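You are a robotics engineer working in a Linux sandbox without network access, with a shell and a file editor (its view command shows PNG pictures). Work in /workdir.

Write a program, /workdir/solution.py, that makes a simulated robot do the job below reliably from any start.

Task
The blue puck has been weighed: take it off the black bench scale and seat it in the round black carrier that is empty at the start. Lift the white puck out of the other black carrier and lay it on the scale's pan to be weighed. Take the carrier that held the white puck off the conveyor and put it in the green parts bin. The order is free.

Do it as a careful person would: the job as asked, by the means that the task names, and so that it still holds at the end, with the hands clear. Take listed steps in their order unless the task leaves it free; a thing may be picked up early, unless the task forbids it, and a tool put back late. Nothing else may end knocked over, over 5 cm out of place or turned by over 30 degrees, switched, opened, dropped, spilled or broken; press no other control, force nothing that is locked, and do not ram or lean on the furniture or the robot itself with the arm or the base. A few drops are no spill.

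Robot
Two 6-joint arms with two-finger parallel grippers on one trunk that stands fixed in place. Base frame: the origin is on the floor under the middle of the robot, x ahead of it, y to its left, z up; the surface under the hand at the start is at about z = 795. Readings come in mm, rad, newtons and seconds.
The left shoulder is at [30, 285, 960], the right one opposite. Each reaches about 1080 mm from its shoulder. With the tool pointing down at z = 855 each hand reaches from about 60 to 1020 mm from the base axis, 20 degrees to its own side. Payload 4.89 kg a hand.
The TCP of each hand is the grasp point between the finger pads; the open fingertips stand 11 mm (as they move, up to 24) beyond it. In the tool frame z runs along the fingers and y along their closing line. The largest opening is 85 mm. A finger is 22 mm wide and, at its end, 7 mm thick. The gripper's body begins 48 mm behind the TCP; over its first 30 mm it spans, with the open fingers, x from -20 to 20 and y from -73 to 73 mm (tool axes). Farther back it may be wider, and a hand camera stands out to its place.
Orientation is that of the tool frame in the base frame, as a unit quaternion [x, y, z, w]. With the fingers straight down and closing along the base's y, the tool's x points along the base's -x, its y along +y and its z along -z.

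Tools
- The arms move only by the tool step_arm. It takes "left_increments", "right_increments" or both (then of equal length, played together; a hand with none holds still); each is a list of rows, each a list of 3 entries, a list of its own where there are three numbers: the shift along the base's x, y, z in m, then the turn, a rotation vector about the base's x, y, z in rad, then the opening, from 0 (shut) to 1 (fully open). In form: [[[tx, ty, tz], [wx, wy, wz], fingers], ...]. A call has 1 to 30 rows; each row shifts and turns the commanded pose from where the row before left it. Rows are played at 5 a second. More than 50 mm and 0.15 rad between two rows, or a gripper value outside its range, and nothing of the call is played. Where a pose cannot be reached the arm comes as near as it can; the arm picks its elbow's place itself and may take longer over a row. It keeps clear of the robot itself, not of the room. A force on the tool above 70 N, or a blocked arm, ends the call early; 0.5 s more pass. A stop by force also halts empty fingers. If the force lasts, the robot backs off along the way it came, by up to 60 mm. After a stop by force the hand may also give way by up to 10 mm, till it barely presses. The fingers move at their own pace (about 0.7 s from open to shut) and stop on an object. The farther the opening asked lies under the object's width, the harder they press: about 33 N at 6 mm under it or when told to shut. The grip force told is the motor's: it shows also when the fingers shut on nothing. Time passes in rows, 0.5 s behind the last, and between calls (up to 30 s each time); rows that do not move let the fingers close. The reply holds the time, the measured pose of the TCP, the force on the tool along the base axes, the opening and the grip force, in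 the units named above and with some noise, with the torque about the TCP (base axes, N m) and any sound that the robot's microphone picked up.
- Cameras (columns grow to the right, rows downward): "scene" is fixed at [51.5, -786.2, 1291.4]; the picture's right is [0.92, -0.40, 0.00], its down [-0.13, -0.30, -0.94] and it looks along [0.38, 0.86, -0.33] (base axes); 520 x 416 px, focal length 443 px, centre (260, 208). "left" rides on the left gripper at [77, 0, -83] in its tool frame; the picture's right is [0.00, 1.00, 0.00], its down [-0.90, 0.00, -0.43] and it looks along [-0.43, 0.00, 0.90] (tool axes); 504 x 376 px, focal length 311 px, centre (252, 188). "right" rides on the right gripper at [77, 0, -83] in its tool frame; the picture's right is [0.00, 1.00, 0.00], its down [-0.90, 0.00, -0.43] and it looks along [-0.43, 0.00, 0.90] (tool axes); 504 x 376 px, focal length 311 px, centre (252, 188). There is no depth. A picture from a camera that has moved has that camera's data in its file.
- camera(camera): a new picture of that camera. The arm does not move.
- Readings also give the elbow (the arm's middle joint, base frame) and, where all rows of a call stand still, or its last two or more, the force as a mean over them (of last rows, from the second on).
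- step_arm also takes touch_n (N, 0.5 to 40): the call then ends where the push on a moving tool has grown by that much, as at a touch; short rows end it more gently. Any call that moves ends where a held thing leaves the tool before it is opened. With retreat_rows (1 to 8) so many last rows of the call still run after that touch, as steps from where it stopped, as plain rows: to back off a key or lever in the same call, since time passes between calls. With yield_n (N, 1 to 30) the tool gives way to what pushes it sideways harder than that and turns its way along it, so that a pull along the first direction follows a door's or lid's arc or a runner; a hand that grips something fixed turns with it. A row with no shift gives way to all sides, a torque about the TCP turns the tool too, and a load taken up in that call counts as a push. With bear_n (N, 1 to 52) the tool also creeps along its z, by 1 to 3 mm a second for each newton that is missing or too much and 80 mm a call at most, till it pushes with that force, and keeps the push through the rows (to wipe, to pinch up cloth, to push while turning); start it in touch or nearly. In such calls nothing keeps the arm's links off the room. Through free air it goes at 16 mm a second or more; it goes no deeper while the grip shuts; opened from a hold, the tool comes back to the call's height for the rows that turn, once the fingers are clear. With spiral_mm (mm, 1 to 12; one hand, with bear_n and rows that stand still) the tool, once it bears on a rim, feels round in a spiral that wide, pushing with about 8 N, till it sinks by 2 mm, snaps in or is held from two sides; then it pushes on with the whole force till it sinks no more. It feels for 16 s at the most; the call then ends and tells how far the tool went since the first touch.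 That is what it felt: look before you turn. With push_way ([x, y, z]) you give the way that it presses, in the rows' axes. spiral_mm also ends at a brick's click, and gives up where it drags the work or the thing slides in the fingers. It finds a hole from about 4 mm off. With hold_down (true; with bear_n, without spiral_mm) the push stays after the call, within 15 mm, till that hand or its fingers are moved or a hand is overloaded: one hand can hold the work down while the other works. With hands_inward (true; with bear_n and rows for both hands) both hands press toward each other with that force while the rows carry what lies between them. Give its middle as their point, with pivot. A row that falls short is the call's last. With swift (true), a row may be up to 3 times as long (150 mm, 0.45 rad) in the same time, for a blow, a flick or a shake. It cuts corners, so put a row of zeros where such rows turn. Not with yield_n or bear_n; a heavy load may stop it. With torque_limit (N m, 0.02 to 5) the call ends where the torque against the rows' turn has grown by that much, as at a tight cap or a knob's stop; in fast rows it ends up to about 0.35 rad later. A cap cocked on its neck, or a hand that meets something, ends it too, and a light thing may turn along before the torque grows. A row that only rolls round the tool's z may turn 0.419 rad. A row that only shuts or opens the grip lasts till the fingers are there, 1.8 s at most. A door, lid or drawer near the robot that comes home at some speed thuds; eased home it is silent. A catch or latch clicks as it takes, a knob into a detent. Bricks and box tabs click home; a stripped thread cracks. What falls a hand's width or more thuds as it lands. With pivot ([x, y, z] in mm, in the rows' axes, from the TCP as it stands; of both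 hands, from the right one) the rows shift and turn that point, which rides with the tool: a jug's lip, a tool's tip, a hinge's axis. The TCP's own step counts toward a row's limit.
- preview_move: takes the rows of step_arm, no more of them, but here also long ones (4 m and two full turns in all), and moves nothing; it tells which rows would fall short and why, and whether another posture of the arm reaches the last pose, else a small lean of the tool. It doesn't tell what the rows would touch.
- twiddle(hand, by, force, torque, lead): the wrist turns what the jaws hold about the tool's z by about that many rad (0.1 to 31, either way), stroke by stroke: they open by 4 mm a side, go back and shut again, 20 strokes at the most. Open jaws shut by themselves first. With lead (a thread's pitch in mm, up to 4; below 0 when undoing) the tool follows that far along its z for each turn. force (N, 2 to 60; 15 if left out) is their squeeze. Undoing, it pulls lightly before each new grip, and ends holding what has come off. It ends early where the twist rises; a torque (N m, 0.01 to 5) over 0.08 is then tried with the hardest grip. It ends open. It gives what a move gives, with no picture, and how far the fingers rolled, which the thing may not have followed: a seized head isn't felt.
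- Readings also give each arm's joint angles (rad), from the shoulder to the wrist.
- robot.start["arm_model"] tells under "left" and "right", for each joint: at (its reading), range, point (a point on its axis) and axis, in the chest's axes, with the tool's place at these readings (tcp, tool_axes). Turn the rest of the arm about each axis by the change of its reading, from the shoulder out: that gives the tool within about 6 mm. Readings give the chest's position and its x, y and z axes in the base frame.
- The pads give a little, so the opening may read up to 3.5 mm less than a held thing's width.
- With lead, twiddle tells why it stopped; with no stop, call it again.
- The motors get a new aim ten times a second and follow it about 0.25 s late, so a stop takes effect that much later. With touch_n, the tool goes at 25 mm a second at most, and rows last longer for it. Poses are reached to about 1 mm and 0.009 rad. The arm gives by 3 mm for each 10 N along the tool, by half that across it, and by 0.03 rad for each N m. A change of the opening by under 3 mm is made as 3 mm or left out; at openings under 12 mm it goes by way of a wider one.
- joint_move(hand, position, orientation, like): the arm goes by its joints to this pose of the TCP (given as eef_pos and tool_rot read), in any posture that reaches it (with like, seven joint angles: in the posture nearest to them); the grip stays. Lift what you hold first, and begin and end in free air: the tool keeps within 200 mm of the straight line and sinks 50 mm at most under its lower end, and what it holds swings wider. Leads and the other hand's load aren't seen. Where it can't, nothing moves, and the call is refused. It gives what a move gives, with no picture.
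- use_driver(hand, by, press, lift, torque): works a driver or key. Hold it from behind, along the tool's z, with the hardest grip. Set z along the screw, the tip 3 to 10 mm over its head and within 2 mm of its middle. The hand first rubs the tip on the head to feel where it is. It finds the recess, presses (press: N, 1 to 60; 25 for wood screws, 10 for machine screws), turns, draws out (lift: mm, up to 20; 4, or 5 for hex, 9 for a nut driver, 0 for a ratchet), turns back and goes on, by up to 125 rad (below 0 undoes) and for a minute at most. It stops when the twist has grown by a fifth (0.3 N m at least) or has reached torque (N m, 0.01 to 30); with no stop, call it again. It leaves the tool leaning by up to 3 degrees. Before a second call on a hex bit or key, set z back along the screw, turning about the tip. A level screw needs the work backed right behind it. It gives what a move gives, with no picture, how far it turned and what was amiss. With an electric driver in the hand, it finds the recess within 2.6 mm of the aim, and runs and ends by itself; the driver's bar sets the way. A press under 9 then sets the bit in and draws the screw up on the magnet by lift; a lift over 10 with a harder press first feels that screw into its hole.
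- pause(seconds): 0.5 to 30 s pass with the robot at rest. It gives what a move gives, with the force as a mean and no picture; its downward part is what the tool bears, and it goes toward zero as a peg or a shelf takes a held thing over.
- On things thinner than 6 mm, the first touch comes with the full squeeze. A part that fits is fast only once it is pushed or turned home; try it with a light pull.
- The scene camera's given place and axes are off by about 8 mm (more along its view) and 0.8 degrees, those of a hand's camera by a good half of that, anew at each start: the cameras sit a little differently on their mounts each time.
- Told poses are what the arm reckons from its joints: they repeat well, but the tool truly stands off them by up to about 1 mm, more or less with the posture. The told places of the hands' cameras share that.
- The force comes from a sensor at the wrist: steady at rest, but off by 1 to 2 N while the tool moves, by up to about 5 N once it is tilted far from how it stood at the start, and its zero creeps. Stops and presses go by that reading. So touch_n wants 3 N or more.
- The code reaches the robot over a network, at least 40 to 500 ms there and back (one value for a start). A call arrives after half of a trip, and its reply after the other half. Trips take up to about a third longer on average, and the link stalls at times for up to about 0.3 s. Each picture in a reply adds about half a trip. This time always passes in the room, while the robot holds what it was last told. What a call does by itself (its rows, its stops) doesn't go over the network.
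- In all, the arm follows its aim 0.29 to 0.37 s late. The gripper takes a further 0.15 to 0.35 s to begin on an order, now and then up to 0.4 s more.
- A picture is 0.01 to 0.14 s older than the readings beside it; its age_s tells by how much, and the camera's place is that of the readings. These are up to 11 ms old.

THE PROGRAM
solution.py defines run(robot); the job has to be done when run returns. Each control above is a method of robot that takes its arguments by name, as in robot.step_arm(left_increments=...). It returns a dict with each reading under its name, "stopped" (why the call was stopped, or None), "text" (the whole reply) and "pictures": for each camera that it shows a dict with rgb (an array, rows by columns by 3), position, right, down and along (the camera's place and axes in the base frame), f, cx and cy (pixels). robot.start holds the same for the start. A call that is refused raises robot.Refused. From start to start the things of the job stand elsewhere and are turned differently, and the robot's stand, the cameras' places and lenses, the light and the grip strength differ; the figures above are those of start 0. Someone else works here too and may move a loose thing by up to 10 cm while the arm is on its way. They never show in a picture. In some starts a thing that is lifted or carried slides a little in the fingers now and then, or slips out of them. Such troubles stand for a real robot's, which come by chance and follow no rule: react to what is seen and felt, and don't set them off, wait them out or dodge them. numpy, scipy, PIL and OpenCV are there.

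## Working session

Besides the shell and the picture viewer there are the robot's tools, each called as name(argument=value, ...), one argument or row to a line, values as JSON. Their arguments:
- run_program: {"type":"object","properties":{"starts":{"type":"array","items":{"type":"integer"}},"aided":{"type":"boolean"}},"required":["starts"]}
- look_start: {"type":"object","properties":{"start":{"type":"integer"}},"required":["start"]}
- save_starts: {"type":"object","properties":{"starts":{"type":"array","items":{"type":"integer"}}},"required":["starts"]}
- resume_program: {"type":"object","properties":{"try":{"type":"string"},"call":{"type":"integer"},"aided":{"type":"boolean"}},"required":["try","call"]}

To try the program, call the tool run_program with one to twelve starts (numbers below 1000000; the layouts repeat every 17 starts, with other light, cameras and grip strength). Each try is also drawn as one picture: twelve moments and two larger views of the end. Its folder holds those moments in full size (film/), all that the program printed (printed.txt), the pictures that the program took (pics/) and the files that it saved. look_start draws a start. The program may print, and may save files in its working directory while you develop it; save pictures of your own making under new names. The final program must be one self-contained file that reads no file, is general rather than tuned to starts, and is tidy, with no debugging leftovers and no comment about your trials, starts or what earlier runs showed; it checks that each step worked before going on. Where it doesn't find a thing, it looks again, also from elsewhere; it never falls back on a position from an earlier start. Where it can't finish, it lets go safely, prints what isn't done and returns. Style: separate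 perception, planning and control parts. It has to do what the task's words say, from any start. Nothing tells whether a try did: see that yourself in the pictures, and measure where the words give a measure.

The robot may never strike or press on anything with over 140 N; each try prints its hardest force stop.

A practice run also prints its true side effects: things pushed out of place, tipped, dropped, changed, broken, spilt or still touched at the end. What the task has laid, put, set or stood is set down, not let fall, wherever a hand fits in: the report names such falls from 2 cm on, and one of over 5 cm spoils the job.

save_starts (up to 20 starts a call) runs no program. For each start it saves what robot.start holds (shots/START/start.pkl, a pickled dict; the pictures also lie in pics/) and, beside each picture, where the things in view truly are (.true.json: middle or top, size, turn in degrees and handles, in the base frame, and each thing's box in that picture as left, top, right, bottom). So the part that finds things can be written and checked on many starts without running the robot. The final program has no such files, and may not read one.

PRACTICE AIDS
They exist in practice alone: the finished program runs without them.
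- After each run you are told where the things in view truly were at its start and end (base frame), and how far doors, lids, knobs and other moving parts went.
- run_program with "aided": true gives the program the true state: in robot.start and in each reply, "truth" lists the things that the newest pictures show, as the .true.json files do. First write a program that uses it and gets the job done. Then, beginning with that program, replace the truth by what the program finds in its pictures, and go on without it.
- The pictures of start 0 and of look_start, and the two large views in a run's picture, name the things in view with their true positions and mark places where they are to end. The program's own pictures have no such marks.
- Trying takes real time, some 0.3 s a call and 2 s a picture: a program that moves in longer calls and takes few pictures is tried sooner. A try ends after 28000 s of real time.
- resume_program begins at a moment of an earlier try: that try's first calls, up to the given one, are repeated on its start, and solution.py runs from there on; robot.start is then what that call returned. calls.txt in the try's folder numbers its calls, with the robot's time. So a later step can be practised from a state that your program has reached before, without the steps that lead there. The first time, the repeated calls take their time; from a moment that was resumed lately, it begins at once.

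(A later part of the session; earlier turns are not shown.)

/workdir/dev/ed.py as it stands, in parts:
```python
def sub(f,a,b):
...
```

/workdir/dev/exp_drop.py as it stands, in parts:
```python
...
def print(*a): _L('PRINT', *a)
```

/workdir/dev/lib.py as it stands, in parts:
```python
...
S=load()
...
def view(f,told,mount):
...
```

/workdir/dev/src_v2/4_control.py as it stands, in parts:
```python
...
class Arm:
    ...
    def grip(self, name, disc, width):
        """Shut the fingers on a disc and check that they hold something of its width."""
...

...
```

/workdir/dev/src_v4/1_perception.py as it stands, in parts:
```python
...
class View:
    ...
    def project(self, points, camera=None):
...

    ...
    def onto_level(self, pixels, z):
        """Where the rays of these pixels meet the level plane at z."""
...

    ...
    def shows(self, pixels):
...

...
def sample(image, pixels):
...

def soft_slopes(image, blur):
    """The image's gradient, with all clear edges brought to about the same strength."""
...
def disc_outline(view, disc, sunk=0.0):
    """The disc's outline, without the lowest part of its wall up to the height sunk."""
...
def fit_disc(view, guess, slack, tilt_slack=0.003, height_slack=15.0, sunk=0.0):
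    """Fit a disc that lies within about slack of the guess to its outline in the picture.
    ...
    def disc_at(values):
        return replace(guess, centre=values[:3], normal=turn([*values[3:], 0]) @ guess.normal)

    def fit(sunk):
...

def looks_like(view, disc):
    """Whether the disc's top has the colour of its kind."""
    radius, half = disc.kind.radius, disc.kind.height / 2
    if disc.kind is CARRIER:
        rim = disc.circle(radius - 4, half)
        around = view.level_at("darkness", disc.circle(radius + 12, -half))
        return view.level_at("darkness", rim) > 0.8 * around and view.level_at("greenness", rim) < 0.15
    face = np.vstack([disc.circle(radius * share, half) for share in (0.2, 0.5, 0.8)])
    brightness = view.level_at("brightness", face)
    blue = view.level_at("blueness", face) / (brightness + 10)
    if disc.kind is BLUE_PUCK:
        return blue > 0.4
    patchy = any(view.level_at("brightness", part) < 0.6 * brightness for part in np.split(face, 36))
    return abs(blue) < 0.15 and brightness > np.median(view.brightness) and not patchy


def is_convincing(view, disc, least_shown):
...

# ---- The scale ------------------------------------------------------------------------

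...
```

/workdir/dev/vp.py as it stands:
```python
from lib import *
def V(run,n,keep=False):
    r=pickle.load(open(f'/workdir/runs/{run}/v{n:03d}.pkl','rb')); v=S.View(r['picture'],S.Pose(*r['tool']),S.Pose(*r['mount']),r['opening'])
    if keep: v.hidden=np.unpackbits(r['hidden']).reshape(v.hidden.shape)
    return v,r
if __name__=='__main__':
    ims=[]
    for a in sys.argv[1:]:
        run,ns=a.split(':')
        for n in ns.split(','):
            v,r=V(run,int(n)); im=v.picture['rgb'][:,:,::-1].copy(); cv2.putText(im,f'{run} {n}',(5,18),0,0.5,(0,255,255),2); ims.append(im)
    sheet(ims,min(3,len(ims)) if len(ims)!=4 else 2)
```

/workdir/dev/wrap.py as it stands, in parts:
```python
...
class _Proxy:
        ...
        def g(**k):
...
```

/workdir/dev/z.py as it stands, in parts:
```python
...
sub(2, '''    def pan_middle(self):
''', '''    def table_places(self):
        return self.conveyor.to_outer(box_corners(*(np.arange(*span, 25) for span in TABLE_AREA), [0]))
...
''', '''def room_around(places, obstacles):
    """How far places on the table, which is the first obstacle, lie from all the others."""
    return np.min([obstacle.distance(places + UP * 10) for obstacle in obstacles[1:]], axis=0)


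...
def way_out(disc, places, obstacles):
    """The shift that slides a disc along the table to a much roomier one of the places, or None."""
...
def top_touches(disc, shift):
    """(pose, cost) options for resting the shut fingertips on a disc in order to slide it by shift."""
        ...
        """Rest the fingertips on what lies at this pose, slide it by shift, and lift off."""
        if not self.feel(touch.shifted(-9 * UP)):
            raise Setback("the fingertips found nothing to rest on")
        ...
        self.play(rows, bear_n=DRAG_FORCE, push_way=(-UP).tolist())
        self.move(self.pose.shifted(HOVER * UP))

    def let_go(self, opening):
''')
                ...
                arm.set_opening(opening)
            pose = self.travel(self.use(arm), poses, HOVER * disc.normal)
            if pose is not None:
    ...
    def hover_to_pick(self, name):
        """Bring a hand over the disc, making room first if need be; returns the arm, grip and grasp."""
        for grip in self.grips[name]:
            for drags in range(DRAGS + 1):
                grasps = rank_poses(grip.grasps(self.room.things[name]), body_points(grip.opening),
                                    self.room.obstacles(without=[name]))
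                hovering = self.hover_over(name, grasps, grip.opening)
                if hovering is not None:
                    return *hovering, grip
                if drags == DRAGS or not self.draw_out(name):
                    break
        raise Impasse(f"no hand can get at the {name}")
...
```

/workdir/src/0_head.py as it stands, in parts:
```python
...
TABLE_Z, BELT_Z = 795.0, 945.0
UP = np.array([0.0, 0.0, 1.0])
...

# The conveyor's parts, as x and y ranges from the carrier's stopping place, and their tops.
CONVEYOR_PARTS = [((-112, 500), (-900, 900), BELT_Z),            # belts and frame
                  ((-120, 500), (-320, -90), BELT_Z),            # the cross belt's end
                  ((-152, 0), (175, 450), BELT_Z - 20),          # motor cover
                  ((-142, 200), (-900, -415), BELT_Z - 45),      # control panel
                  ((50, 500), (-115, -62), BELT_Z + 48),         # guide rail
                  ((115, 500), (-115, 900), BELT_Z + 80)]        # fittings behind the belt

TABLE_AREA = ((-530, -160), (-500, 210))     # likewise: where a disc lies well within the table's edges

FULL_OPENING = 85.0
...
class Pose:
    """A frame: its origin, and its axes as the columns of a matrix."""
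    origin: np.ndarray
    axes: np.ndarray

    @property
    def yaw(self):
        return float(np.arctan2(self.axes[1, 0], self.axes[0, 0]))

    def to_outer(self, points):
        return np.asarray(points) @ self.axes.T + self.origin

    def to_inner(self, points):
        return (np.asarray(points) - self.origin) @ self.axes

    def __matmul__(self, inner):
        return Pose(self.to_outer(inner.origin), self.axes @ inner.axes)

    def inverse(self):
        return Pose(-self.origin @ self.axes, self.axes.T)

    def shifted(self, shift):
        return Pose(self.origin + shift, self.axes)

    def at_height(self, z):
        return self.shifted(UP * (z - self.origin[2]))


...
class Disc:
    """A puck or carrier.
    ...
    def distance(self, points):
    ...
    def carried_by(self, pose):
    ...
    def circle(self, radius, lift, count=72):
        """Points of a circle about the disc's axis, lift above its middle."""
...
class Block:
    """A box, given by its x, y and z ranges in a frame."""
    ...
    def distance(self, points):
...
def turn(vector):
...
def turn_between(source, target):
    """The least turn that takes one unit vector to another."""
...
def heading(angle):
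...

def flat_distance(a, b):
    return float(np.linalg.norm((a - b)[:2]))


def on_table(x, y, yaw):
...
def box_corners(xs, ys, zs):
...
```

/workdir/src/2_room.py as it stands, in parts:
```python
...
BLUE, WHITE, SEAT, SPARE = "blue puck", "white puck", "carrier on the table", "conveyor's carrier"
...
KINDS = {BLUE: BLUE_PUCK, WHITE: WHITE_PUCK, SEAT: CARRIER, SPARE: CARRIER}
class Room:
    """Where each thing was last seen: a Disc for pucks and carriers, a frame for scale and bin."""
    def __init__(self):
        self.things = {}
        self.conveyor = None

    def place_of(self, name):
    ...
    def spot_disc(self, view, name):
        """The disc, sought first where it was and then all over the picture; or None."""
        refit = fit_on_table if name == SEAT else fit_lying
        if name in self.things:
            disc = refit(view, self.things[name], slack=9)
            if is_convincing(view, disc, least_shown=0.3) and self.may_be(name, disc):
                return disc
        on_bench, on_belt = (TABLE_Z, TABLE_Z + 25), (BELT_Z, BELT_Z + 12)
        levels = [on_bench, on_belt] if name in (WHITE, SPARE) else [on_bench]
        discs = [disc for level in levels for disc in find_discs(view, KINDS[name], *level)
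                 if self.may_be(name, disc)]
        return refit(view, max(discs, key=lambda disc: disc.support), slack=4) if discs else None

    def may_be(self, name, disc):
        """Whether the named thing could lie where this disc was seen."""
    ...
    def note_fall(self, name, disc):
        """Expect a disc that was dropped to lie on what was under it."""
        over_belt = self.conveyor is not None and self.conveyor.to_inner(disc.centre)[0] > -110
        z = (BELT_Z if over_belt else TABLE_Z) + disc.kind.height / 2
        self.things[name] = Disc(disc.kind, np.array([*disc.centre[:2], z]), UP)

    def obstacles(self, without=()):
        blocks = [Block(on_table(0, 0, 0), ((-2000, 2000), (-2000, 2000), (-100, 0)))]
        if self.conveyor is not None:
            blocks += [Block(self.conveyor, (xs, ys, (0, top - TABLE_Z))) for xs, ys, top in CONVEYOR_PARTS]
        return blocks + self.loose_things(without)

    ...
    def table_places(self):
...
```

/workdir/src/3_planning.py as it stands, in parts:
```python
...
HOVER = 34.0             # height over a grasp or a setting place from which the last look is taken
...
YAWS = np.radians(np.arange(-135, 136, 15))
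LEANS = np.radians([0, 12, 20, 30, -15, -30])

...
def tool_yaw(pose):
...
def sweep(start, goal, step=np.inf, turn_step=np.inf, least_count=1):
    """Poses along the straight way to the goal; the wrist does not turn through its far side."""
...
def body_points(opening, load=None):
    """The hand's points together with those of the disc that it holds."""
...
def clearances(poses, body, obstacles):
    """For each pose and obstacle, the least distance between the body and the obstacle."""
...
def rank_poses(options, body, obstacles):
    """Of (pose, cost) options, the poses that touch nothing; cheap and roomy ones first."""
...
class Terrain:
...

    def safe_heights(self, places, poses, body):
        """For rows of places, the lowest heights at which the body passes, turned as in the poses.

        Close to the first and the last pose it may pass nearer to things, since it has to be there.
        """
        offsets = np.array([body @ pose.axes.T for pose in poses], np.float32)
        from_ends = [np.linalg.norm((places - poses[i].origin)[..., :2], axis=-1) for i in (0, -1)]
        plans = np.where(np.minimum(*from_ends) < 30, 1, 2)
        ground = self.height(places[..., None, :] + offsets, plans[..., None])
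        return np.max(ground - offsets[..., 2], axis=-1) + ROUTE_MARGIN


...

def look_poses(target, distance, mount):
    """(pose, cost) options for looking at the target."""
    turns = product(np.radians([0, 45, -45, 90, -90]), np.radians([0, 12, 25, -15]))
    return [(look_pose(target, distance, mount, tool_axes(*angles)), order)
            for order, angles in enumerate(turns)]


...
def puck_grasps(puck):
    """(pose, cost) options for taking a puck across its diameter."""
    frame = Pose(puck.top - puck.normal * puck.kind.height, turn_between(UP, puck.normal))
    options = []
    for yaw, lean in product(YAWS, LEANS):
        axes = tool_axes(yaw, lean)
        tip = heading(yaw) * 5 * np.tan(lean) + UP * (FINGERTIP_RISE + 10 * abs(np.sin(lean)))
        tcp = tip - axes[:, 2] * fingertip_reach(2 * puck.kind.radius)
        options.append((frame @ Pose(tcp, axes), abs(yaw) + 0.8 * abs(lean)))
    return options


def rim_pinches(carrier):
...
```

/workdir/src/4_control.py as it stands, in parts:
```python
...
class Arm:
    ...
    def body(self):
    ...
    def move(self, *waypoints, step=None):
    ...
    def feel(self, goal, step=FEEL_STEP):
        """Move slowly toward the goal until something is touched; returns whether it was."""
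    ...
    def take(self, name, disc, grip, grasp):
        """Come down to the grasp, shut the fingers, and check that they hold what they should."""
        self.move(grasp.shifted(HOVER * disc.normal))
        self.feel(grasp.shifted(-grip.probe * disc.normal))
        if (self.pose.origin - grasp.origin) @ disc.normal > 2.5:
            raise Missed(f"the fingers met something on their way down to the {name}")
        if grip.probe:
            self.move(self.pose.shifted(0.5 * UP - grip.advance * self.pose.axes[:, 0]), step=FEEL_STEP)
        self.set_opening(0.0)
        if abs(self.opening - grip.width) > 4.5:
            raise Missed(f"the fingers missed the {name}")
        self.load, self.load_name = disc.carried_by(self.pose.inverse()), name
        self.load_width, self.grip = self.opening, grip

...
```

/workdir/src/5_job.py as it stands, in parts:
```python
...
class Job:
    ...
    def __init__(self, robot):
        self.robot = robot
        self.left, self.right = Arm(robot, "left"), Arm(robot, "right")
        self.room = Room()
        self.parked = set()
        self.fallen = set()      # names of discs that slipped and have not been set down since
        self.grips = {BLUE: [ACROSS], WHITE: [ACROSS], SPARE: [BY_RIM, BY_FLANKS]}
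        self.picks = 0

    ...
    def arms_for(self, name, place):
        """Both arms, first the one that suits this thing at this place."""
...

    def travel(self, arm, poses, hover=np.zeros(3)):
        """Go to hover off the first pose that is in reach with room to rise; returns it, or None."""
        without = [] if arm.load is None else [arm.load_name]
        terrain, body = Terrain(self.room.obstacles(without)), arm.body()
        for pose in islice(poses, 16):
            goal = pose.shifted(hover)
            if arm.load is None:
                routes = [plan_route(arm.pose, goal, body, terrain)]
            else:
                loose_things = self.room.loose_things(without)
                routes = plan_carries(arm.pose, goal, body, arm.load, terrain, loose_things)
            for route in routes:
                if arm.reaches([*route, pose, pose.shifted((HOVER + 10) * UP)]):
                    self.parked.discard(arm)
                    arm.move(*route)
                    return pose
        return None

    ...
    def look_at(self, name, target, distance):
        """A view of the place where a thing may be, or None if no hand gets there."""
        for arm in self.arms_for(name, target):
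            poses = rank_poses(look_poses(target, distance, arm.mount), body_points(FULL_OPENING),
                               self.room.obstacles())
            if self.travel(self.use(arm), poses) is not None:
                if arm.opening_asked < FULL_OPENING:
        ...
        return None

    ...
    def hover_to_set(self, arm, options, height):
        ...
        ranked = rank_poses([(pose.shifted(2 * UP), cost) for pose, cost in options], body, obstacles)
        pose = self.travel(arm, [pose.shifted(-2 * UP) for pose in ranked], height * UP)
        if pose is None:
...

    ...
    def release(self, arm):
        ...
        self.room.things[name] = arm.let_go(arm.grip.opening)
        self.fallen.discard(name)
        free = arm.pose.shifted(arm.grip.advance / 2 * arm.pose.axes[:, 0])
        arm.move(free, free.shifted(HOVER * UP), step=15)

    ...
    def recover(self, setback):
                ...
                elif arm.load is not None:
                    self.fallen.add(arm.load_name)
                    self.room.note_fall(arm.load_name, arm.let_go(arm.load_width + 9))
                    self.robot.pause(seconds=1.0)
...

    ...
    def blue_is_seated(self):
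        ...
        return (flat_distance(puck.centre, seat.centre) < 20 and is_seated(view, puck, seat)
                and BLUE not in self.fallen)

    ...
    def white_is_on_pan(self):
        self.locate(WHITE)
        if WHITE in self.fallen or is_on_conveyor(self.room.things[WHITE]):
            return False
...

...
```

```bash
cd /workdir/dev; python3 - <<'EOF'
from lib import *
from vp import V
ims=[]
W=np.array([896,164,0.])
for n in range(3):
    v,r=V('033_start5',n); im=cv2.resize(v.picture['rgb'][:,:,::-1],None,fx=1.5,fy=1.5,interpolation=cv2.INTER_CUBIC)
    for z in (795,845,895,945):
        for y in range(-300,451,50):
            p=v.project(W+[-108,y,z])*1.5
            if 0<p[0]<756 and 0<p[1]<564:
                cv2.circle(im,(int(p[0]),int(p[1])),2,(0,0,255),-1)
                if z==795: cv2.putText(im,str(y),(int(p[0]),int(p[1])-4),0,0.4,(0,255,255),1)
    ims.append(cv2.rotate(im,cv2.ROTATE_180) if 0 else im)
cv2.imwrite('z.png',np.hstack(ims[1:]))
EOF
```

```text
(no output)
```

View /workdir/dev/z.png

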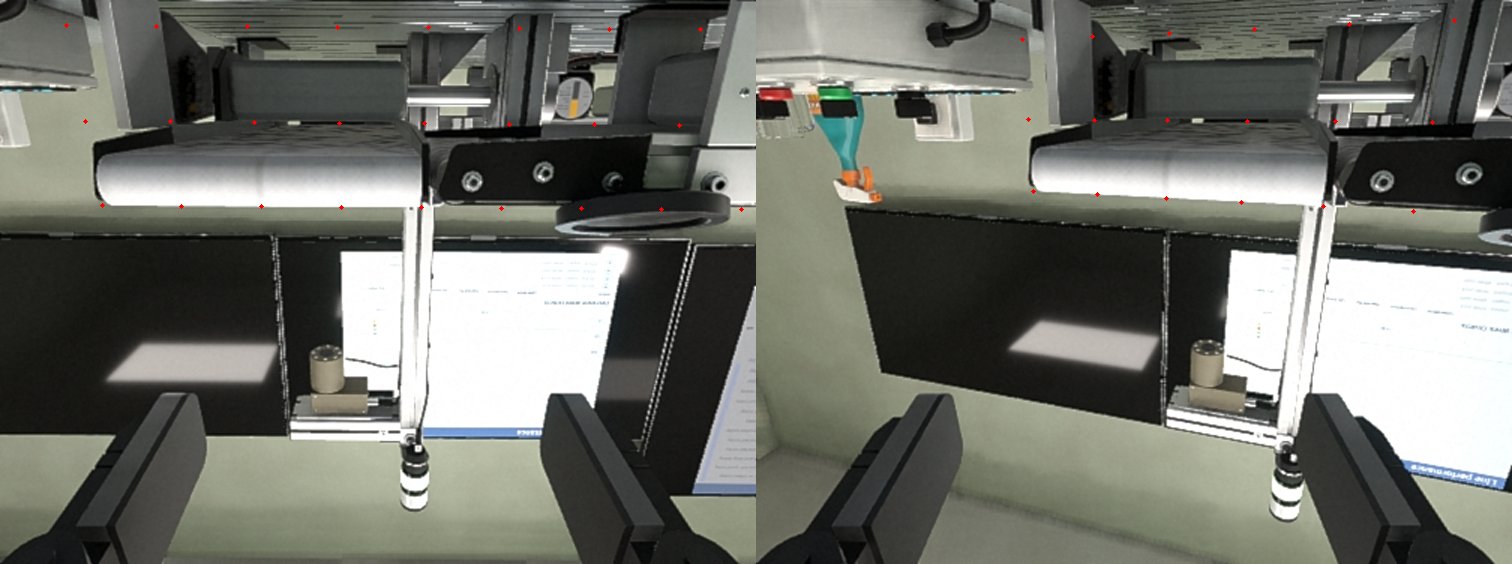

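```bash
cd /workdir/dev; python3 vp.py 032_start2:7,8,9 032_start1:24,27 032_start3:13
```

```text
(no output)
```

View /workdir/dev/z.png

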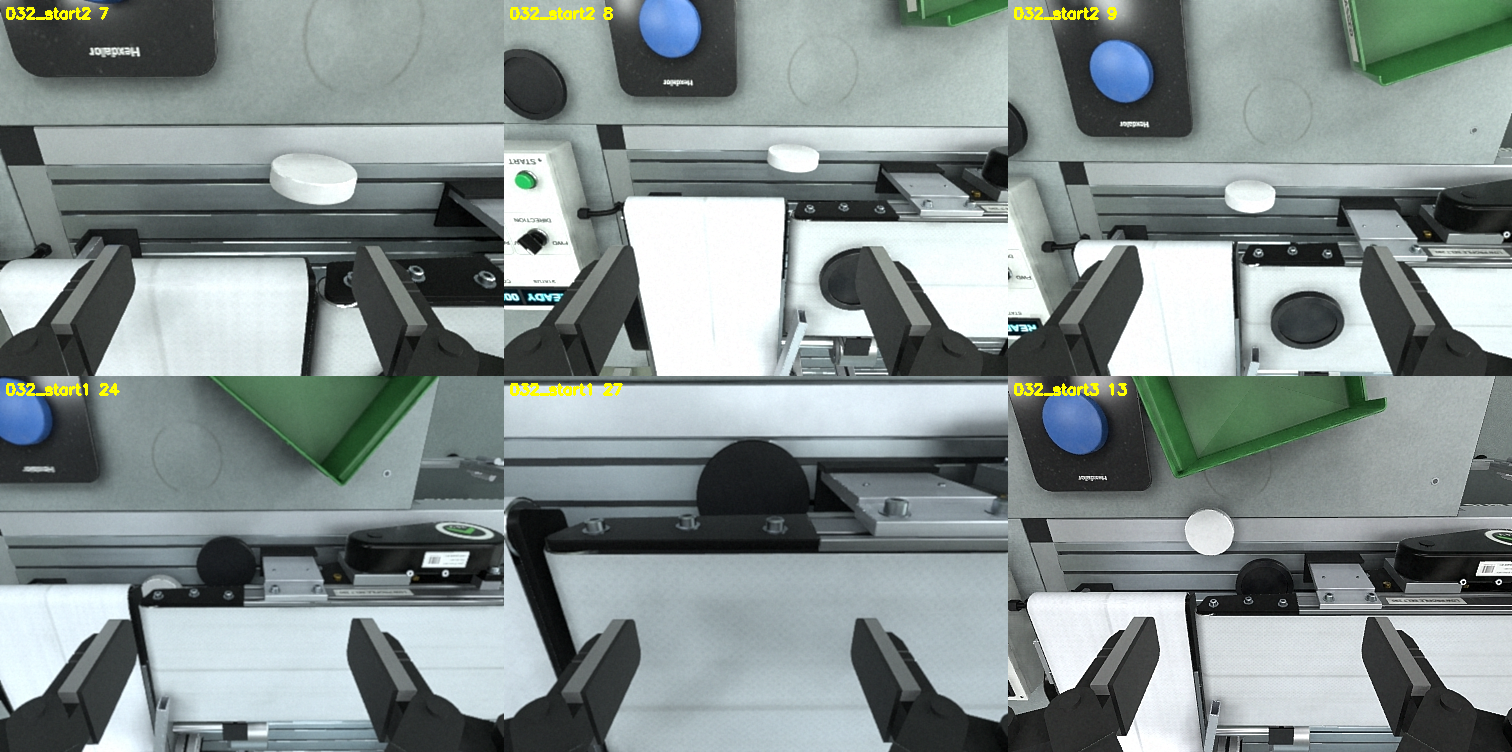

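```bash
cd /workdir; grep -A14 "^FOUND" runs/032_start3/log.txt | head -n 12 | cut -c1-170; cat > dev/t10.py <<'EOF'
from lib import *
def scene(W,scale,bin_,seat):
    r=S.Room(); r.conveyor=S.on_table(*W,0); r.things[S.SCALE]=S.on_table(*scale,0); r.things[S.BIN]=S.on_table(bin_[0],bin_[1],np.radians(bin_[2]-90))
    r.things[S.SEAT]=S.Disc(S.CARRIER,np.array([*seat,801.5]),S.UP); return r
for r,p in ((scene((846,164),(520,-85),(488,154,-163),(483,-320)),(695,78)),(scene((896,164),(570,-85),(485,375,-174),(688,-290)),(800,69))):
    d=S.Disc(S.WHITE_PUCK,np.array([*p,804.5]),S.UP); obs=r.obstacles()
    opts=S.puck_grasps(d); g=S.clearances([o[0] for o in opts],S.body_points(85),obs)
    print(p,'grasps',len(S.rank_poses(opts,S.body_points(85),obs)),'best gap',g.min(1).max().round(1),[ (round(np.degrees(S.tool_yaw(opts[i][0]))),round(np.degrees(np.arccos(-opts[i][0].axes[2,2]))),int(g[i].argmin()),g[i].min().round(1)) for i in np.argsort(-g.min(1))[:4]])
    sh=S.way_out(d,r.table_places(),obs); print(' way out',sh)
    if sh is not None:
        opts=S.top_touches(d,sh); g=S.clearances([o[0] for o in opts],S.body_points(0),obs); print(' touches',(g.min(1)>-1).sum(),g.min(1).max())
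        print(' swept',sum(S.clearances(S.sweep(p,p.shifted(sh),20),S.body_points(0),obs).min()>-1 for p in S.rank_poses(opts,S.body_points(0),obs)))
EOF
cd dev; python3 t10.py
```

```text
FOUND white puck [-152, -87, 9] 0 [{'name': 'puck', 'centre': [695.0, 78.0, 804.0], 'size': [76.0, 76.0, 19.0], 'yaw': -95.0, 'tilt': 180, 'foot_top_z': [795.0, 814.0]}]
40 t44.1 left 1  [701.8, 79.2, 1001.1] yaw 0 tip 0 F [0.2, -0.4, 0.2] o 84.8 
41 PIC 9 left [701.8, 78.8, 1001.2]  | puck[538, -85, 822] carrier[483, -320, 803] puck[695, 78, 804]180 K[846, 164, 952] bin[488, 154, 857] S[520, -85, 804] K[483, -320,
   spot white puck [695.1, 78.3, 804.1] tilt 0 sup 0.94 0.0s
IMPASSE white puck no hand can get at the white puck
PRINT Setback: no hand can get at the white puck.
42 t46.9 left 1  [701.7, 78.9, 1021.6] yaw 0 tip 0 F [0.2, -0.3, 0.0] o 84.8 
43 preview left left hand would fall short: row 2, 3, 4 (row 2: joint 3 at its end (1 is at the shoulder); short by 31.0 mm and 0.0 rad; no clear posture reaches the 
45 t49.1 left 5  [815.7, 165.8, 1143.5] yaw 0 tip 11 F [-0.2, -0.6, -0.1] o 84.8 
46 PIC 10 left [815.9, 165.5, 1143.1]  | puck[538, -85, 822] carrier[483, -320, 803] puck[695, 78, 804]180 K[846, 164, 952] K[483, -320, 801] bin[488, 154, 857]
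   spot conveyor's carrier [846.3, 164.2, 951.5] tilt 0 sup 0.94 0.0s
47 t51.8 left 1  [815.8, 165.8, 1143.4] yaw 0 tip 12 F [-0.3, -1.0, 0.0] o 24.8 
(695, 78) grasps 0 best gap -3.0 [(-30, 20, 9, np.float64(-3.0)), (-15, 20, 9, np.float64(-3.2)), (0, 30, 9, np.float64(-3.2)), (-30, 30, 9, np.float64(-3.3))]
 way out [-29.  11.   0.]
 touches 22 6.243637267474115
 swept 0
(800, 69) grasps 0 best gap -29.1 [(0, 30, 2, np.float64(-29.1)), (-15, 30, 1, np.float64(-33.7)), (0, 20, 1, np.float64(-33.8)), (-15, 20, 1, np.float64(-40.0))]
 way out [-134.   45.    0.]
 touches 0 -10.998997398358597
 swept 0
```

```bash
cd /workdir; cp -r src dev/src_v5; cat dev/ed.py; cd dev; python3 - <<'EOF'
from ed import sub
# ---- head
sub(0, '''# The conveyor's parts, as x and y ranges from the carrier's stopping place, and their tops.
CONVEYOR_PARTS = [((-112, 500), (-900, 900), BELT_Z),            # belts and frame
                  ((-120, 500), (-320, -90), BELT_Z),            # the cross belt's end
                  ((-152, 0), (175, 450), BELT_Z - 20),          # motor cover
                  ((-142, 200), (-900, -415), BELT_Z - 45),      # control panel
                  ((50, 500), (-115, -62), BELT_Z + 48),         # guide rail
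                  ((115, 500), (-115, 900), BELT_Z + 80)]        # fittings behind the belt

TABLE_AREA = ((-530, -160), (-500, 210))     # likewise: where a disc lies well within the table's edges
''', '''# The station, as x, y and z ranges from the spot on the table under the carrier's stopping place.
CONVEYOR_PARTS = [((-110, 500), (-900, 900), (97, 150)),     # belts and frame
                  ((-118, 500), (-320, -90), (97, 150)),     # the cross belt's end
                  ((-114, 500), (68, 900), (0, 150)),        # left leg
                  ((-112, 500), (-900, -265), (0, 150)),     # right leg
                  ((-152, 0), (175, 450), (0, 130)),         # motor cover
                  ((-142, 200), (-900, -415), (0, 105)),     # control panel
                  ((50, 500), (-115, -62), (150, 198)),      # guide rail
                  ((115, 500), (-115, 900), (150, 230))]     # fittings behind the belt
TABLE_AREA = ((-530, -160), (-500, 210))     # where a disc lies well within the table's edges
BELT_FRONT, FRAME_FRONT = -80.0, -122.0      # x up to which the belt surely bears, and may overhang
''')
sub(0, '''    @property
    def lowest(self):''', '''    @property
    def stands(self):
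        return self.tilt > np.pi / 4

    @property
    def lowest(self):''')
sub(0, '''    def at_height(self, z):''', '''    def advanced(self, length):
        return self.shifted(length * self.axes[:, 2])

    def at_height(self, z):''')
sub(0, '''        return float(np.arctan2(self.axes[1, 0], self.axes[0, 0]))''', '''        return bearing(self.axes[:, 0])''')
sub(0, '''def flat_distance(a, b):''', '''def bearing(vector):
    return float(np.arctan2(vector[1], vector[0]))


def flat_distance(a, b):''')
# ---- perception
sub(1, '''        return replace(guess, centre=values[:3], normal=turn([*values[3:], 0]) @ guess.normal)
''', '''        normal = turn_between(UP, guess.normal) @ turn([*values[3:], 0]) @ UP
        return replace(guess, centre=values[:3], normal=normal)
''')
sub(1, '''def looks_like(view, disc):
    """Whether the disc's top has the colour of its kind."""''', '''def standing_guesses(view, kind):
    """Discs on their rims on the table whose outlines show in the picture, best first."""
    slopes = soft_slopes(getattr(view, kind.channel), blur=1.5) * (view.hidden == 0)[..., None]
    shifts = box_corners(*[np.arange(-36, 37, 3)] * 2, [0])[:, :2]
    rows, columns = view.hidden.shape
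    found = []
    for middle in product(range(56, columns, 66), range(56, rows, 66)):
        centre = view.onto_level(middle, TABLE_Z + kind.radius)
        matches = []
        for yaw in np.radians(np.arange(0, 180, 12)):
            pixels, normals, shown = disc_outline(view, Disc(kind, centre, heading(yaw)))
            scores = -sum(sample(slopes[..., k], pixels + shifts[:, None]) @ (normals[:, k] * shown)
                          for k in (0, 1)) / 72
            matches.append((scores.max(), *(middle + shifts[np.argmax(scores)]), yaw))
        found.append(max(matches))
    return [Disc(kind, view.onto_level(pixel, TABLE_Z + kind.radius), heading(yaw))
            for score, *pixel, yaw in sorted(found, reverse=True)[:6] if score > 0.3]


def looks_like(view, disc):
    """Whether the disc's upper side has the colour of its kind."""''')
sub(1, '''    face = np.vstack([disc.circle(radius * share, half) for share in (0.2, 0.5, 0.8)])
''', '''    face = np.vstack([disc.circle(radius * share, half) for share in (0.2, 0.5, 0.8)])
    if disc.stands:
        face = np.vstack([disc.circle(radius, half * share, 288) for share in (-0.4, 0, 0.4)])
        face = face[np.argsort(-face[:, 2])[:216]]
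''')
sub(1, '''# ---- The scale -----''', '''def find_standing(view, kind):
    """All discs of a kind that stand on their rims on the table."""
    discs = [fit_disc(view, guess, slack=6, tilt_slack=0.2, height_slack=1.0)
             for guess in standing_guesses(view, kind)]
    return [disc for disc in discs if disc.stands and is_convincing(view, disc, least_shown=0.6)]


# ---- The scale -----''')
EOF
cat > t11.py <<'EOF'
from lib import *
from vp import V
import time,os
S_=S
def tr(r): return [t for t in r['truth'] if t['name']=='puck' and 45<t['tilt']<135]
for run,truth in (('031_start70',(312,-93,833)),('032_start2',(714,33,833))):
    for f in sorted(glob.glob(f'/workdir/runs/{run}/v*.pkl')):
        n=int(f[-7:-4])
        if n<(18 if '70' in run else 7): continue
        v,r=V(run,n); p=v.project(np.array(truth,float))
        if not v.shows(p[None])[0] or v.camera.to_inner(np.array(truth,float))[2]<50: continue
        t=time.time(); g=S.standing_guesses(v,S.WHITE_PUCK); dt=time.time()-t
        fits=[S.fit_disc(v,x,slack=6,tilt_slack=0.2,height_slack=1.0) for x in g]
        print(run,n,p.round(),f'{dt:.1f}s',[(i,(d.centre-truth).round().astype(int).tolist(),round(np.degrees(S.bearing(d.normal))),round(np.degrees(d.tilt)),round(d.support,2),bool(S.looks_like(v,d))) for i,d in enumerate(fits) if np.linalg.norm(d.centre-truth)<30][:1],'other',max([round(d.support,2) for d in fits if np.linalg.norm(d.centre-truth)>=30],default=0))
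EOF
python3 t11.py
```

```text
def sub(f,a,b):
    f='/workdir/src/'+{0:'0_head',1:'1_perception',2:'2_room',3:'3_planning',4:'4_control',5:'5_job'}[f]+'.py'
    s=open(f).read(); assert s.count(a)==1,(f,a,s.count(a)); open(f,'w').write(s.replace(a,b))
031_start70 26 [153. 156.] 3.1s [(0, [0, 1, 0], 115, 89, 1.0, True)] other 0.4
031_start70 27 [352.  51.] 3.0s [(1, [2, 0, 0], 115, 90, 0.86, True)] other 0.69
031_start70 30 [429. 157.] 2.5s [(4, [3, 1, 0], 114, 90, 0.69, True)] other 0.62
031_start70 49 [152. 156.] 2.6s [(0, [0, 1, 0], 115, 89, 1.0, True)] other 0.4
031_start70 50 [351.  53.] 2.6s [(0, [2, 0, 0], 115, 90, 0.83, True)] other 0.79
031_start70 53 [430. 157.] 3.0s [(3, [3, 0, 0], 114, 90, 0.74, True)] other 0.62
032_start2 7 [312. 176.] 3.0s [(0, [0, 0, 0], -4, 90, 0.99, True)] other 0.47
032_start2 8 [288. 157.] 2.7s [(0, [0, 1, 0], -4, 89, 0.99, True)] other 0.49
032_start2 9 [242. 195.] 2.6s [(0, [0, 0, 0], -4, 90, 1.0, True)] other 0.35
032_start2 10 [251. 115.] 2.7s [(2, [0, 0, 0], -4, 90, 0.96, True)] other 0.6
032_start2 12 [150.   4.] 2.9s [] other 1.0
032_start2 16 [243. 345.] 2.8s [(0, [0, 0, 0], -2, 87, 0.9, True)] other 0.94
032_start2 17 [251. 126.] 2.7s [(0, [0, 0, 0], -4, 90, 0.94, True)] other 0.62
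032_start2 18 [ 14. 194.] 2.8s [] other 0.56
032_start2 25 [ 87. 219.] 2.8s [(0, [0, -1, 0], -4, 89, 1.0, True)] other 0.38
032_start2 26 [150. 182.] 3.1s [(0, [0, 0, 0], -4, 89, 0.96, True)] other 0.75
032_start2 30 [ 94. 183.] 3.1s [(0, [0, -1, 0], -4, 90, 0.97, True)] other 0.46
032_start2 31 [156. 160.] 2.6s [(0, [0, 0, 0], -4, 89, 0.99, True)] other 0.5
032_start2 32 [160.  58.] 2.6s [] other 0.67
032_start2 33 [161.  60.] 2.7s [] other 0.64
```

```bash
cd /workdir/dev; python3 - <<'EOF'
from ed import sub
sub(1,'np.arange(-36, 37, 3)','np.arange(-36, 37, 4)')
sub(1,'np.radians(np.arange(0, 180, 12))','np.radians(np.arange(0, 180, 15))')
# ---- room
sub(2, '''                 if self.may_be(name, disc)]
        return''', '''                 if self.may_be(name, disc)]
        if not discs and name in self.fallen and name != SPARE:
            discs = [disc for disc in find_standing(view, KINDS[name]) if self.may_be(name, disc)]
        return''')
sub(2, '''        self.things = {}
''', '''        self.things = {}
        self.fallen = set()      # names of discs that slipped and have not been set down since
''')
sub(2, '''        self.things[name] = Disc(disc.kind, np.array([*disc.centre[:2], z]), UP)
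''', '''        self.things[name] = Disc(disc.kind, np.array([*disc.centre[:2], z]), UP)
        self.fallen.add(name)
''')
sub(2, '''            blocks += [Block(self.conveyor, (xs, ys, (0, top - TABLE_Z))) for xs, ys, top in CONVEYOR_PARTS]
''', '''            blocks += [Block(self.conveyor, ranges) for ranges in CONVEYOR_PARTS]
''')
sub(2, '''    def table_places(self):''', '''    def depth_under_conveyor(self, points):
        """How far the points reach in under the conveyor; below zero if they stay short of it."""
        if self.conveyor is None:
            return -np.inf
        depths = self.conveyor.to_inner(points)[:, 0] - FRAME_FRONT
        return np.max(depths, where=points[:, 2] < BELT_Z - 45, initial=-np.inf)

    def overhang(self, place):
        """How far a place at the belt's height lies out beyond the part of it that surely bears."""
        if self.conveyor is None or place[2] < BELT_Z:
            return 0.0
        return max(0.0, BELT_FRONT - self.conveyor.to_inner(place)[0])

    def table_places(self):''')
# ---- planning
sub(3, 'LEANS = np.radians([0, 12, 20, 30, -15, -30])', 'LEANS = np.radians([0, 12, 22, 32, 42, -15, -30, -45])')
sub(3, '''def look_poses(target, distance, mount):
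    """(pose, cost) options for looking at the target."""
    turns = product(np.radians([0, 45, -45, 90, -90]), np.radians([0, 12, 25, -15]))
''', '''def look_poses(target, distance, mount, slanting):
    """(pose, cost) options for looking at the target, from above or slanting in under something."""
    leans = [25, 12] if slanting else [0, 12, 25, -15]
    turns = product(np.radians([0, 45, -45, 90, -90]), np.radians(leans))
''')
sub(3, '''    """(pose, cost) options for taking a puck across its diameter."""
    frame = Pose(puck.top - puck.normal * puck.kind.height, turn_between(UP, puck.normal))
    options = []
    for yaw, lean in product(YAWS, LEANS):
        axes''', '''    """(pose, cost) options for taking a puck across its diameter.

    One that stands on its rim is taken at a slant, so that the opposite slant lays it flat.
    """
    ways = product([puck.normal], YAWS, LEANS)
    if puck.stands:
        ways = [(face, bearing(-face), -np.pi / 4) for face in (puck.normal, -puck.normal)]
    options = []
    for face, yaw, lean in ways:
        frame = Pose(puck.centre - face * puck.kind.height / 2, turn_between(UP, face))
        axes''')
sub(3, '''    def safe_heights(self''', '''    def covers(self, points):
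        return bool(np.any(self.height(points) > points[:, 2] + 1))

    def safe_heights(self''')
sub(3, '''    """How far places on the table, which is the first obstacle, lie from all the others."""
    return np.min([obstacle.distance(places + UP * 10) for obstacle in obstacles[1:]], axis=0)
''', '''    """How far places on the table, which is the first obstacle, lie from what is beside or over them."""
    return np.min([obstacle.distance(places + UP * height)
                   for obstacle, height in product(obstacles[1:], (10, 120))], axis=0)
''')
# ---- control
sub(4, '''        self.move(grasp.shifted(HOVER * disc.normal))
        self.feel(grasp.shifted(-grip.probe * disc.normal))
        if (self.pose.origin - grasp.origin) @ disc.normal > 2.5:
''', '''        self.move(grasp.advanced(-HOVER))
        self.feel(grasp.advanced(grip.probe))
        if grasp.to_inner(self.pose.origin)[2] < -2.5:
''')
sub(4, '''        self.load, self.load_name = disc.carried_by(self.pose.inverse()), name
''', '''        held = disc.carried_by(self.pose.inverse())
        self.load, self.load_name = replace(held, normal=-np.sign(held.normal[2]) * held.normal), name
''')
sub(4, '''        if not self.feel(touch.shifted(-9 * UP)):''', '''        if not self.feel(touch.advanced(9)):''')
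sub(4, '''        self.move(self.pose.shifted(HOVER * UP))

    def let_go''', '''        self.move(self.pose.advanced(-HOVER))

    def let_go''')
# ---- job
sub(5, '''        self.fallen = set()      # names of discs that slipped and have not been set down since
''', '')
sub(5, '''    def travel(self, arm, poses, hover=np.zeros(3)):
        """Go to hover off the first pose that is in reach with room to rise; returns it, or None."""
        without''', '''    def travel(self, arm, poses, back=0.0, rise=0.0):
        """Go to the first pose that is in reach with room to rise; returns it, or None.

        The hand stops short of it: by back along the fingers, and by rise above.
        """
        depth = self.room.depth_under_conveyor(arm.pose.to_outer(arm.body()))
        if depth > 0:
            arm.move(arm.pose.shifted(-depth * heading(0)), step=15)
        without''')
sub(5, '''            goal = pose.shifted(hover)
''', '''            goal = pose.advanced(-back).shifted(rise * UP)
            if terrain.covers(goal.to_outer(body)):
                continue
''')
sub(5, '''        for arm in self.arms_for(name, target):
            poses = rank_poses(look_poses(target, distance, arm.mount), body_points(FULL_OPENING),
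''', '''        slanting = self.room.depth_under_conveyor(target[None]) > -20
        for arm in self.arms_for(name, target):
            poses = rank_poses(look_poses(target, distance, arm.mount, slanting), body_points(FULL_OPENING),
''')
sub(5, 'poses, HOVER * disc.normal)', 'poses, back=HOVER)')
sub(5, '''                grasps = rank_poses(grip.grasps(self.room.things[name]), body_points(grip.opening),
                                    self.room.obstacles(without=[name]))
''', '''                options = [(pose, cost + self.room.overhang(pose.origin) / 10)
                           for pose, cost in grip.grasps(self.room.things[name])]
                grasps = rank_poses(options, body_points(grip.opening), self.room.obstacles(without=[name]))
''')
sub(5, 'for pose in ranked], height * UP)', 'for pose in ranked], rise=height)')
sub(5, "        self.fallen.discard(name)\n", "        self.room.fallen.discard(name)\n")
sub(5, "                    self.fallen.add(arm.load_name)\n", "")
sub(5, "and BLUE not in self.fallen)", "and BLUE not in self.room.fallen)")
sub(5, "if WHITE in self.fallen or", "if WHITE in self.room.fallen or")
EOF
python3 t10.py; grep -n "fallen" ../src/*.py | cut -c1-120
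cat > t12.py <<'EOF'
# false positives of find_standing over saved pictures
from lib import *
from vp import V
import re,random
from multiprocessing import Pool
def job(a):
    run,n,W=a; v,r=V(run,n)
    room=S.Room(); room.conveyor=S.on_table(*W,0)
    return [(run,n,d.centre.round().tolist(),(d.centre[:2]-W).round().tolist(),round(d.support,2)) for d in S.find_standing(v,S.WHITE_PUCK) if room.may_be(S.WHITE,d)]
jobs=[]
for d in sorted(glob.glob('/workdir/runs/0[23][1268]_*')):
    try: L=open(d+'/log.txt').read()
    except: continue
    m=re.search(r'spot white puck \[([\d.]+), ([\d.]+)',L)
    if not m: continue
    W=np.array([float(m.group(1)),float(m.group(2))])
    for m in re.finditer(r'PIC (\d+) \w+ \[[^]]*, ([\d.]+)\]  \|',L):
        if float(m.group(2))>960: jobs.append((d.split('/')[-1],int(m.group(1)),W))
random.seed(1); random.shuffle(jobs); jobs=jobs[:int(sys.argv[1])]
cv2.setNumThreads(1)
with Pool(8) as p: out=sum(p.map(job,jobs),[])
print(len(jobs),'pictures')
for o in sorted(out): print(o)
EOF
nproc; time OMP_NUM_THREADS=1 OPENBLAS_NUM_THREADS=1 python3 t12.py 500 | head -50
```

```text
(695, 78) grasps 1 best gap 2.2 [(30, 22, 2, np.float64(2.2)), (120, 45, 1, np.float64(-1.2)), (-45, 32, 11, np.float64(-2.0)), (30, 32, 13, np.float64(-2.0))]
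 way out [-29.  11.   0.]
 touches 48 9.9029599628607
 swept 1
(800, 69) grasps 0 best gap -6.6 [(-15, 42, 2, np.float64(-6.6)), (0, 42, 2, np.float64(-7.8)), (-30, 42, 1, np.float64(-13.7)), (15, 42, 2, np.float64(-14.5))]
 way out [-134.   45.    0.]
 touches 10 19.0
 swept 10
../src/2_room.py:14:        self.fallen = set()      # names of discs that slipped and have not been set down since
../src/2_room.py:46:        if not discs and name in self.fallen and name != SPARE:
../src/2_room.py:71:        self.fallen.add(name)
../src/5_job.py:227:        self.room.fallen.discard(name)
../src/5_job.py:269:                and BLUE not in self.room.fallen)
../src/5_job.py:295:        if WHITE in self.room.fallen or is_on_conveyor(self.room.things[WHITE]):
2
500 pictures
('026_start36', 33, [354.0, 229.0, 833.0], [-491.0, 114.0], 0.78)
('026_start36', 33, [367.0, 190.0, 833.0], [-478.0, 75.0], 0.78)
('026_start37', 26, [420.0, 77.0, 833.0], [-426.0, -87.0], 0.81)
('026_start39', 25, [586.0, -83.0, 833.0], [-313.0, -248.0], 0.83)
('026_start40', 4, [1430.0, 26.0, 947.0], [532.0, -137.0], 0.72)
('026_start40', 25, [592.0, -87.0, 833.0], [-307.0, -249.0], 0.81)
('026_start40', 25, [601.0, 116.0, 833.0], [-298.0, -47.0], 0.78)
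('026_start40', 25, [603.0, -269.0, 833.0], [-295.0, -432.0], 0.79)
('026_start40', 25, [605.0, -268.0, 833.0], [-294.0, -431.0], 0.72)
('026_start40', 30, [589.0, -81.0, 833.0], [-310.0, -244.0], 0.97)
('026_start40', 30, [589.0, -81.0, 833.0], [-310.0, -244.0], 0.97)
('026_start40', 34, [591.0, -87.0, 833.0], [-307.0, -250.0], 0.76)
('026_start40', 34, [604.0, -268.0, 833.0], [-294.0, -431.0], 0.76)
('026_start41', 24, [527.0, -49.0, 833.0], [-320.0, -261.0], 0.95)
('026_start42', 16, [570.0, -264.0, 833.0], [-273.0, -428.0], 0.72)
('026_start43', 25, [542.0, -135.0, 833.0], [-307.0, -248.0], 0.83)
('026_start44', 25, [536.0, -138.0, 833.0], [-311.0, -250.0], 0.86)
('026_start45', 20, [489.0, -134.0, 833.0], [-310.0, -249.0], 0.72)
('026_start46', 20, [585.0, -130.0, 833.0], [-312.0, -244.0], 0.78)
('026_start47', 21, [379.0, 394.0, 833.0], [-519.0, 180.0], 0.79)
('028_start48', 28, [455.0, 340.0, 833.0], [-441.0, 178.0], 0.88)
('028_start49', 21, [584.0, -126.0, 833.0], [-315.0, -240.0], 0.96)
('028_start49', 36, [584.0, -126.0, 833.0], [-315.0, -240.0], 1.0)
('028_start49', 36, [584.0, -125.0, 833.0], [-315.0, -240.0], 0.97)
('028_start49', 36, [584.0, -125.0, 833.0], [-315.0, -240.0], 0.97)
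('028_start49', 72, [584.0, -125.0, 833.0], [-315.0, -240.0], 0.94)
('028_start49', 72, [584.0, -125.0, 833.0], [-315.0, -240.0], 0.94)
('028_start49', 72, [584.0, -125.0, 833.0], [-315.0, -240.0], 0.97)
('028_start49', 81, [584.0, -125.0, 833.0], [-315.0, -240.0], 0.96)
('028_start49', 81, [584.0, -125.0, 833.0], [-315.0, -240.0], 0.96)
('028_start49', 81, [584.0, -125.0, 833.0], [-315.0, -240.0], 1.0)
('028_start49', 87, [583.0, -125.0, 833.0], [-315.0, -240.0], 0.97)
('028_start49', 87, [583.0, -125.0, 833.0], [-315.0, -240.0], 0.97)
('028_start49', 87, [583.0, -125.0, 833.0], [-315.0, -240.0], 0.99)
('028_start49', 99, [584.0, -125.0, 833.0], [-315.0, -240.0], 0.94)
('028_start50', 16, [485.0, -138.0, 833.0], [-311.0, -251.0], 0.72)
('028_start50', 23, [474.0, -129.0, 833.0], [-322.0, -243.0], 0.9)
('028_start51', 27, [486.0, -128.0, 833.0], [-313.0, -242.0], 0.94)
('028_start55', 25, [538.0, -32.0, 833.0], [-310.0, -247.0], 0.74)
('028_start56', 16, [792.0, 272.0, 878.0], [-106.0, 108.0], 0.74)
('028_start57', 16, [601.0, 118.0, 833.0], [-295.0, -45.0], 0.74)
('028_start57', 16, [602.0, -268.0, 833.0], [-294.0, -431.0], 0.74)
('028_start57', 27, [581.0, -79.0, 833.0], [-315.0, -242.0], 0.9)
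('028_start58', 23, [736.0, 398.0, 833.0], [-111.0, 183.0], 0.76)
('028_start59', 20, [400.0, 97.0, 833.0], [-447.0, -67.0], 0.88)
('028_start59', 26, [396.0, 114.0, 833.0], [-451.0, -51.0], 0.82)
('031_start60', 19, [751.0, 35.0, 833.0], [-96.0, -79.0], 0.83)
('031_start61', 13, [640.0, 246.0, 933.0], [-205.0, 131.0], 0.74)
('031_start61', 25, [535.0, -135.0, 833.0], [-310.0, -250.0], 0.74)
real	7m52.327s
user	15m24.857s
sys	0m2.051s
```

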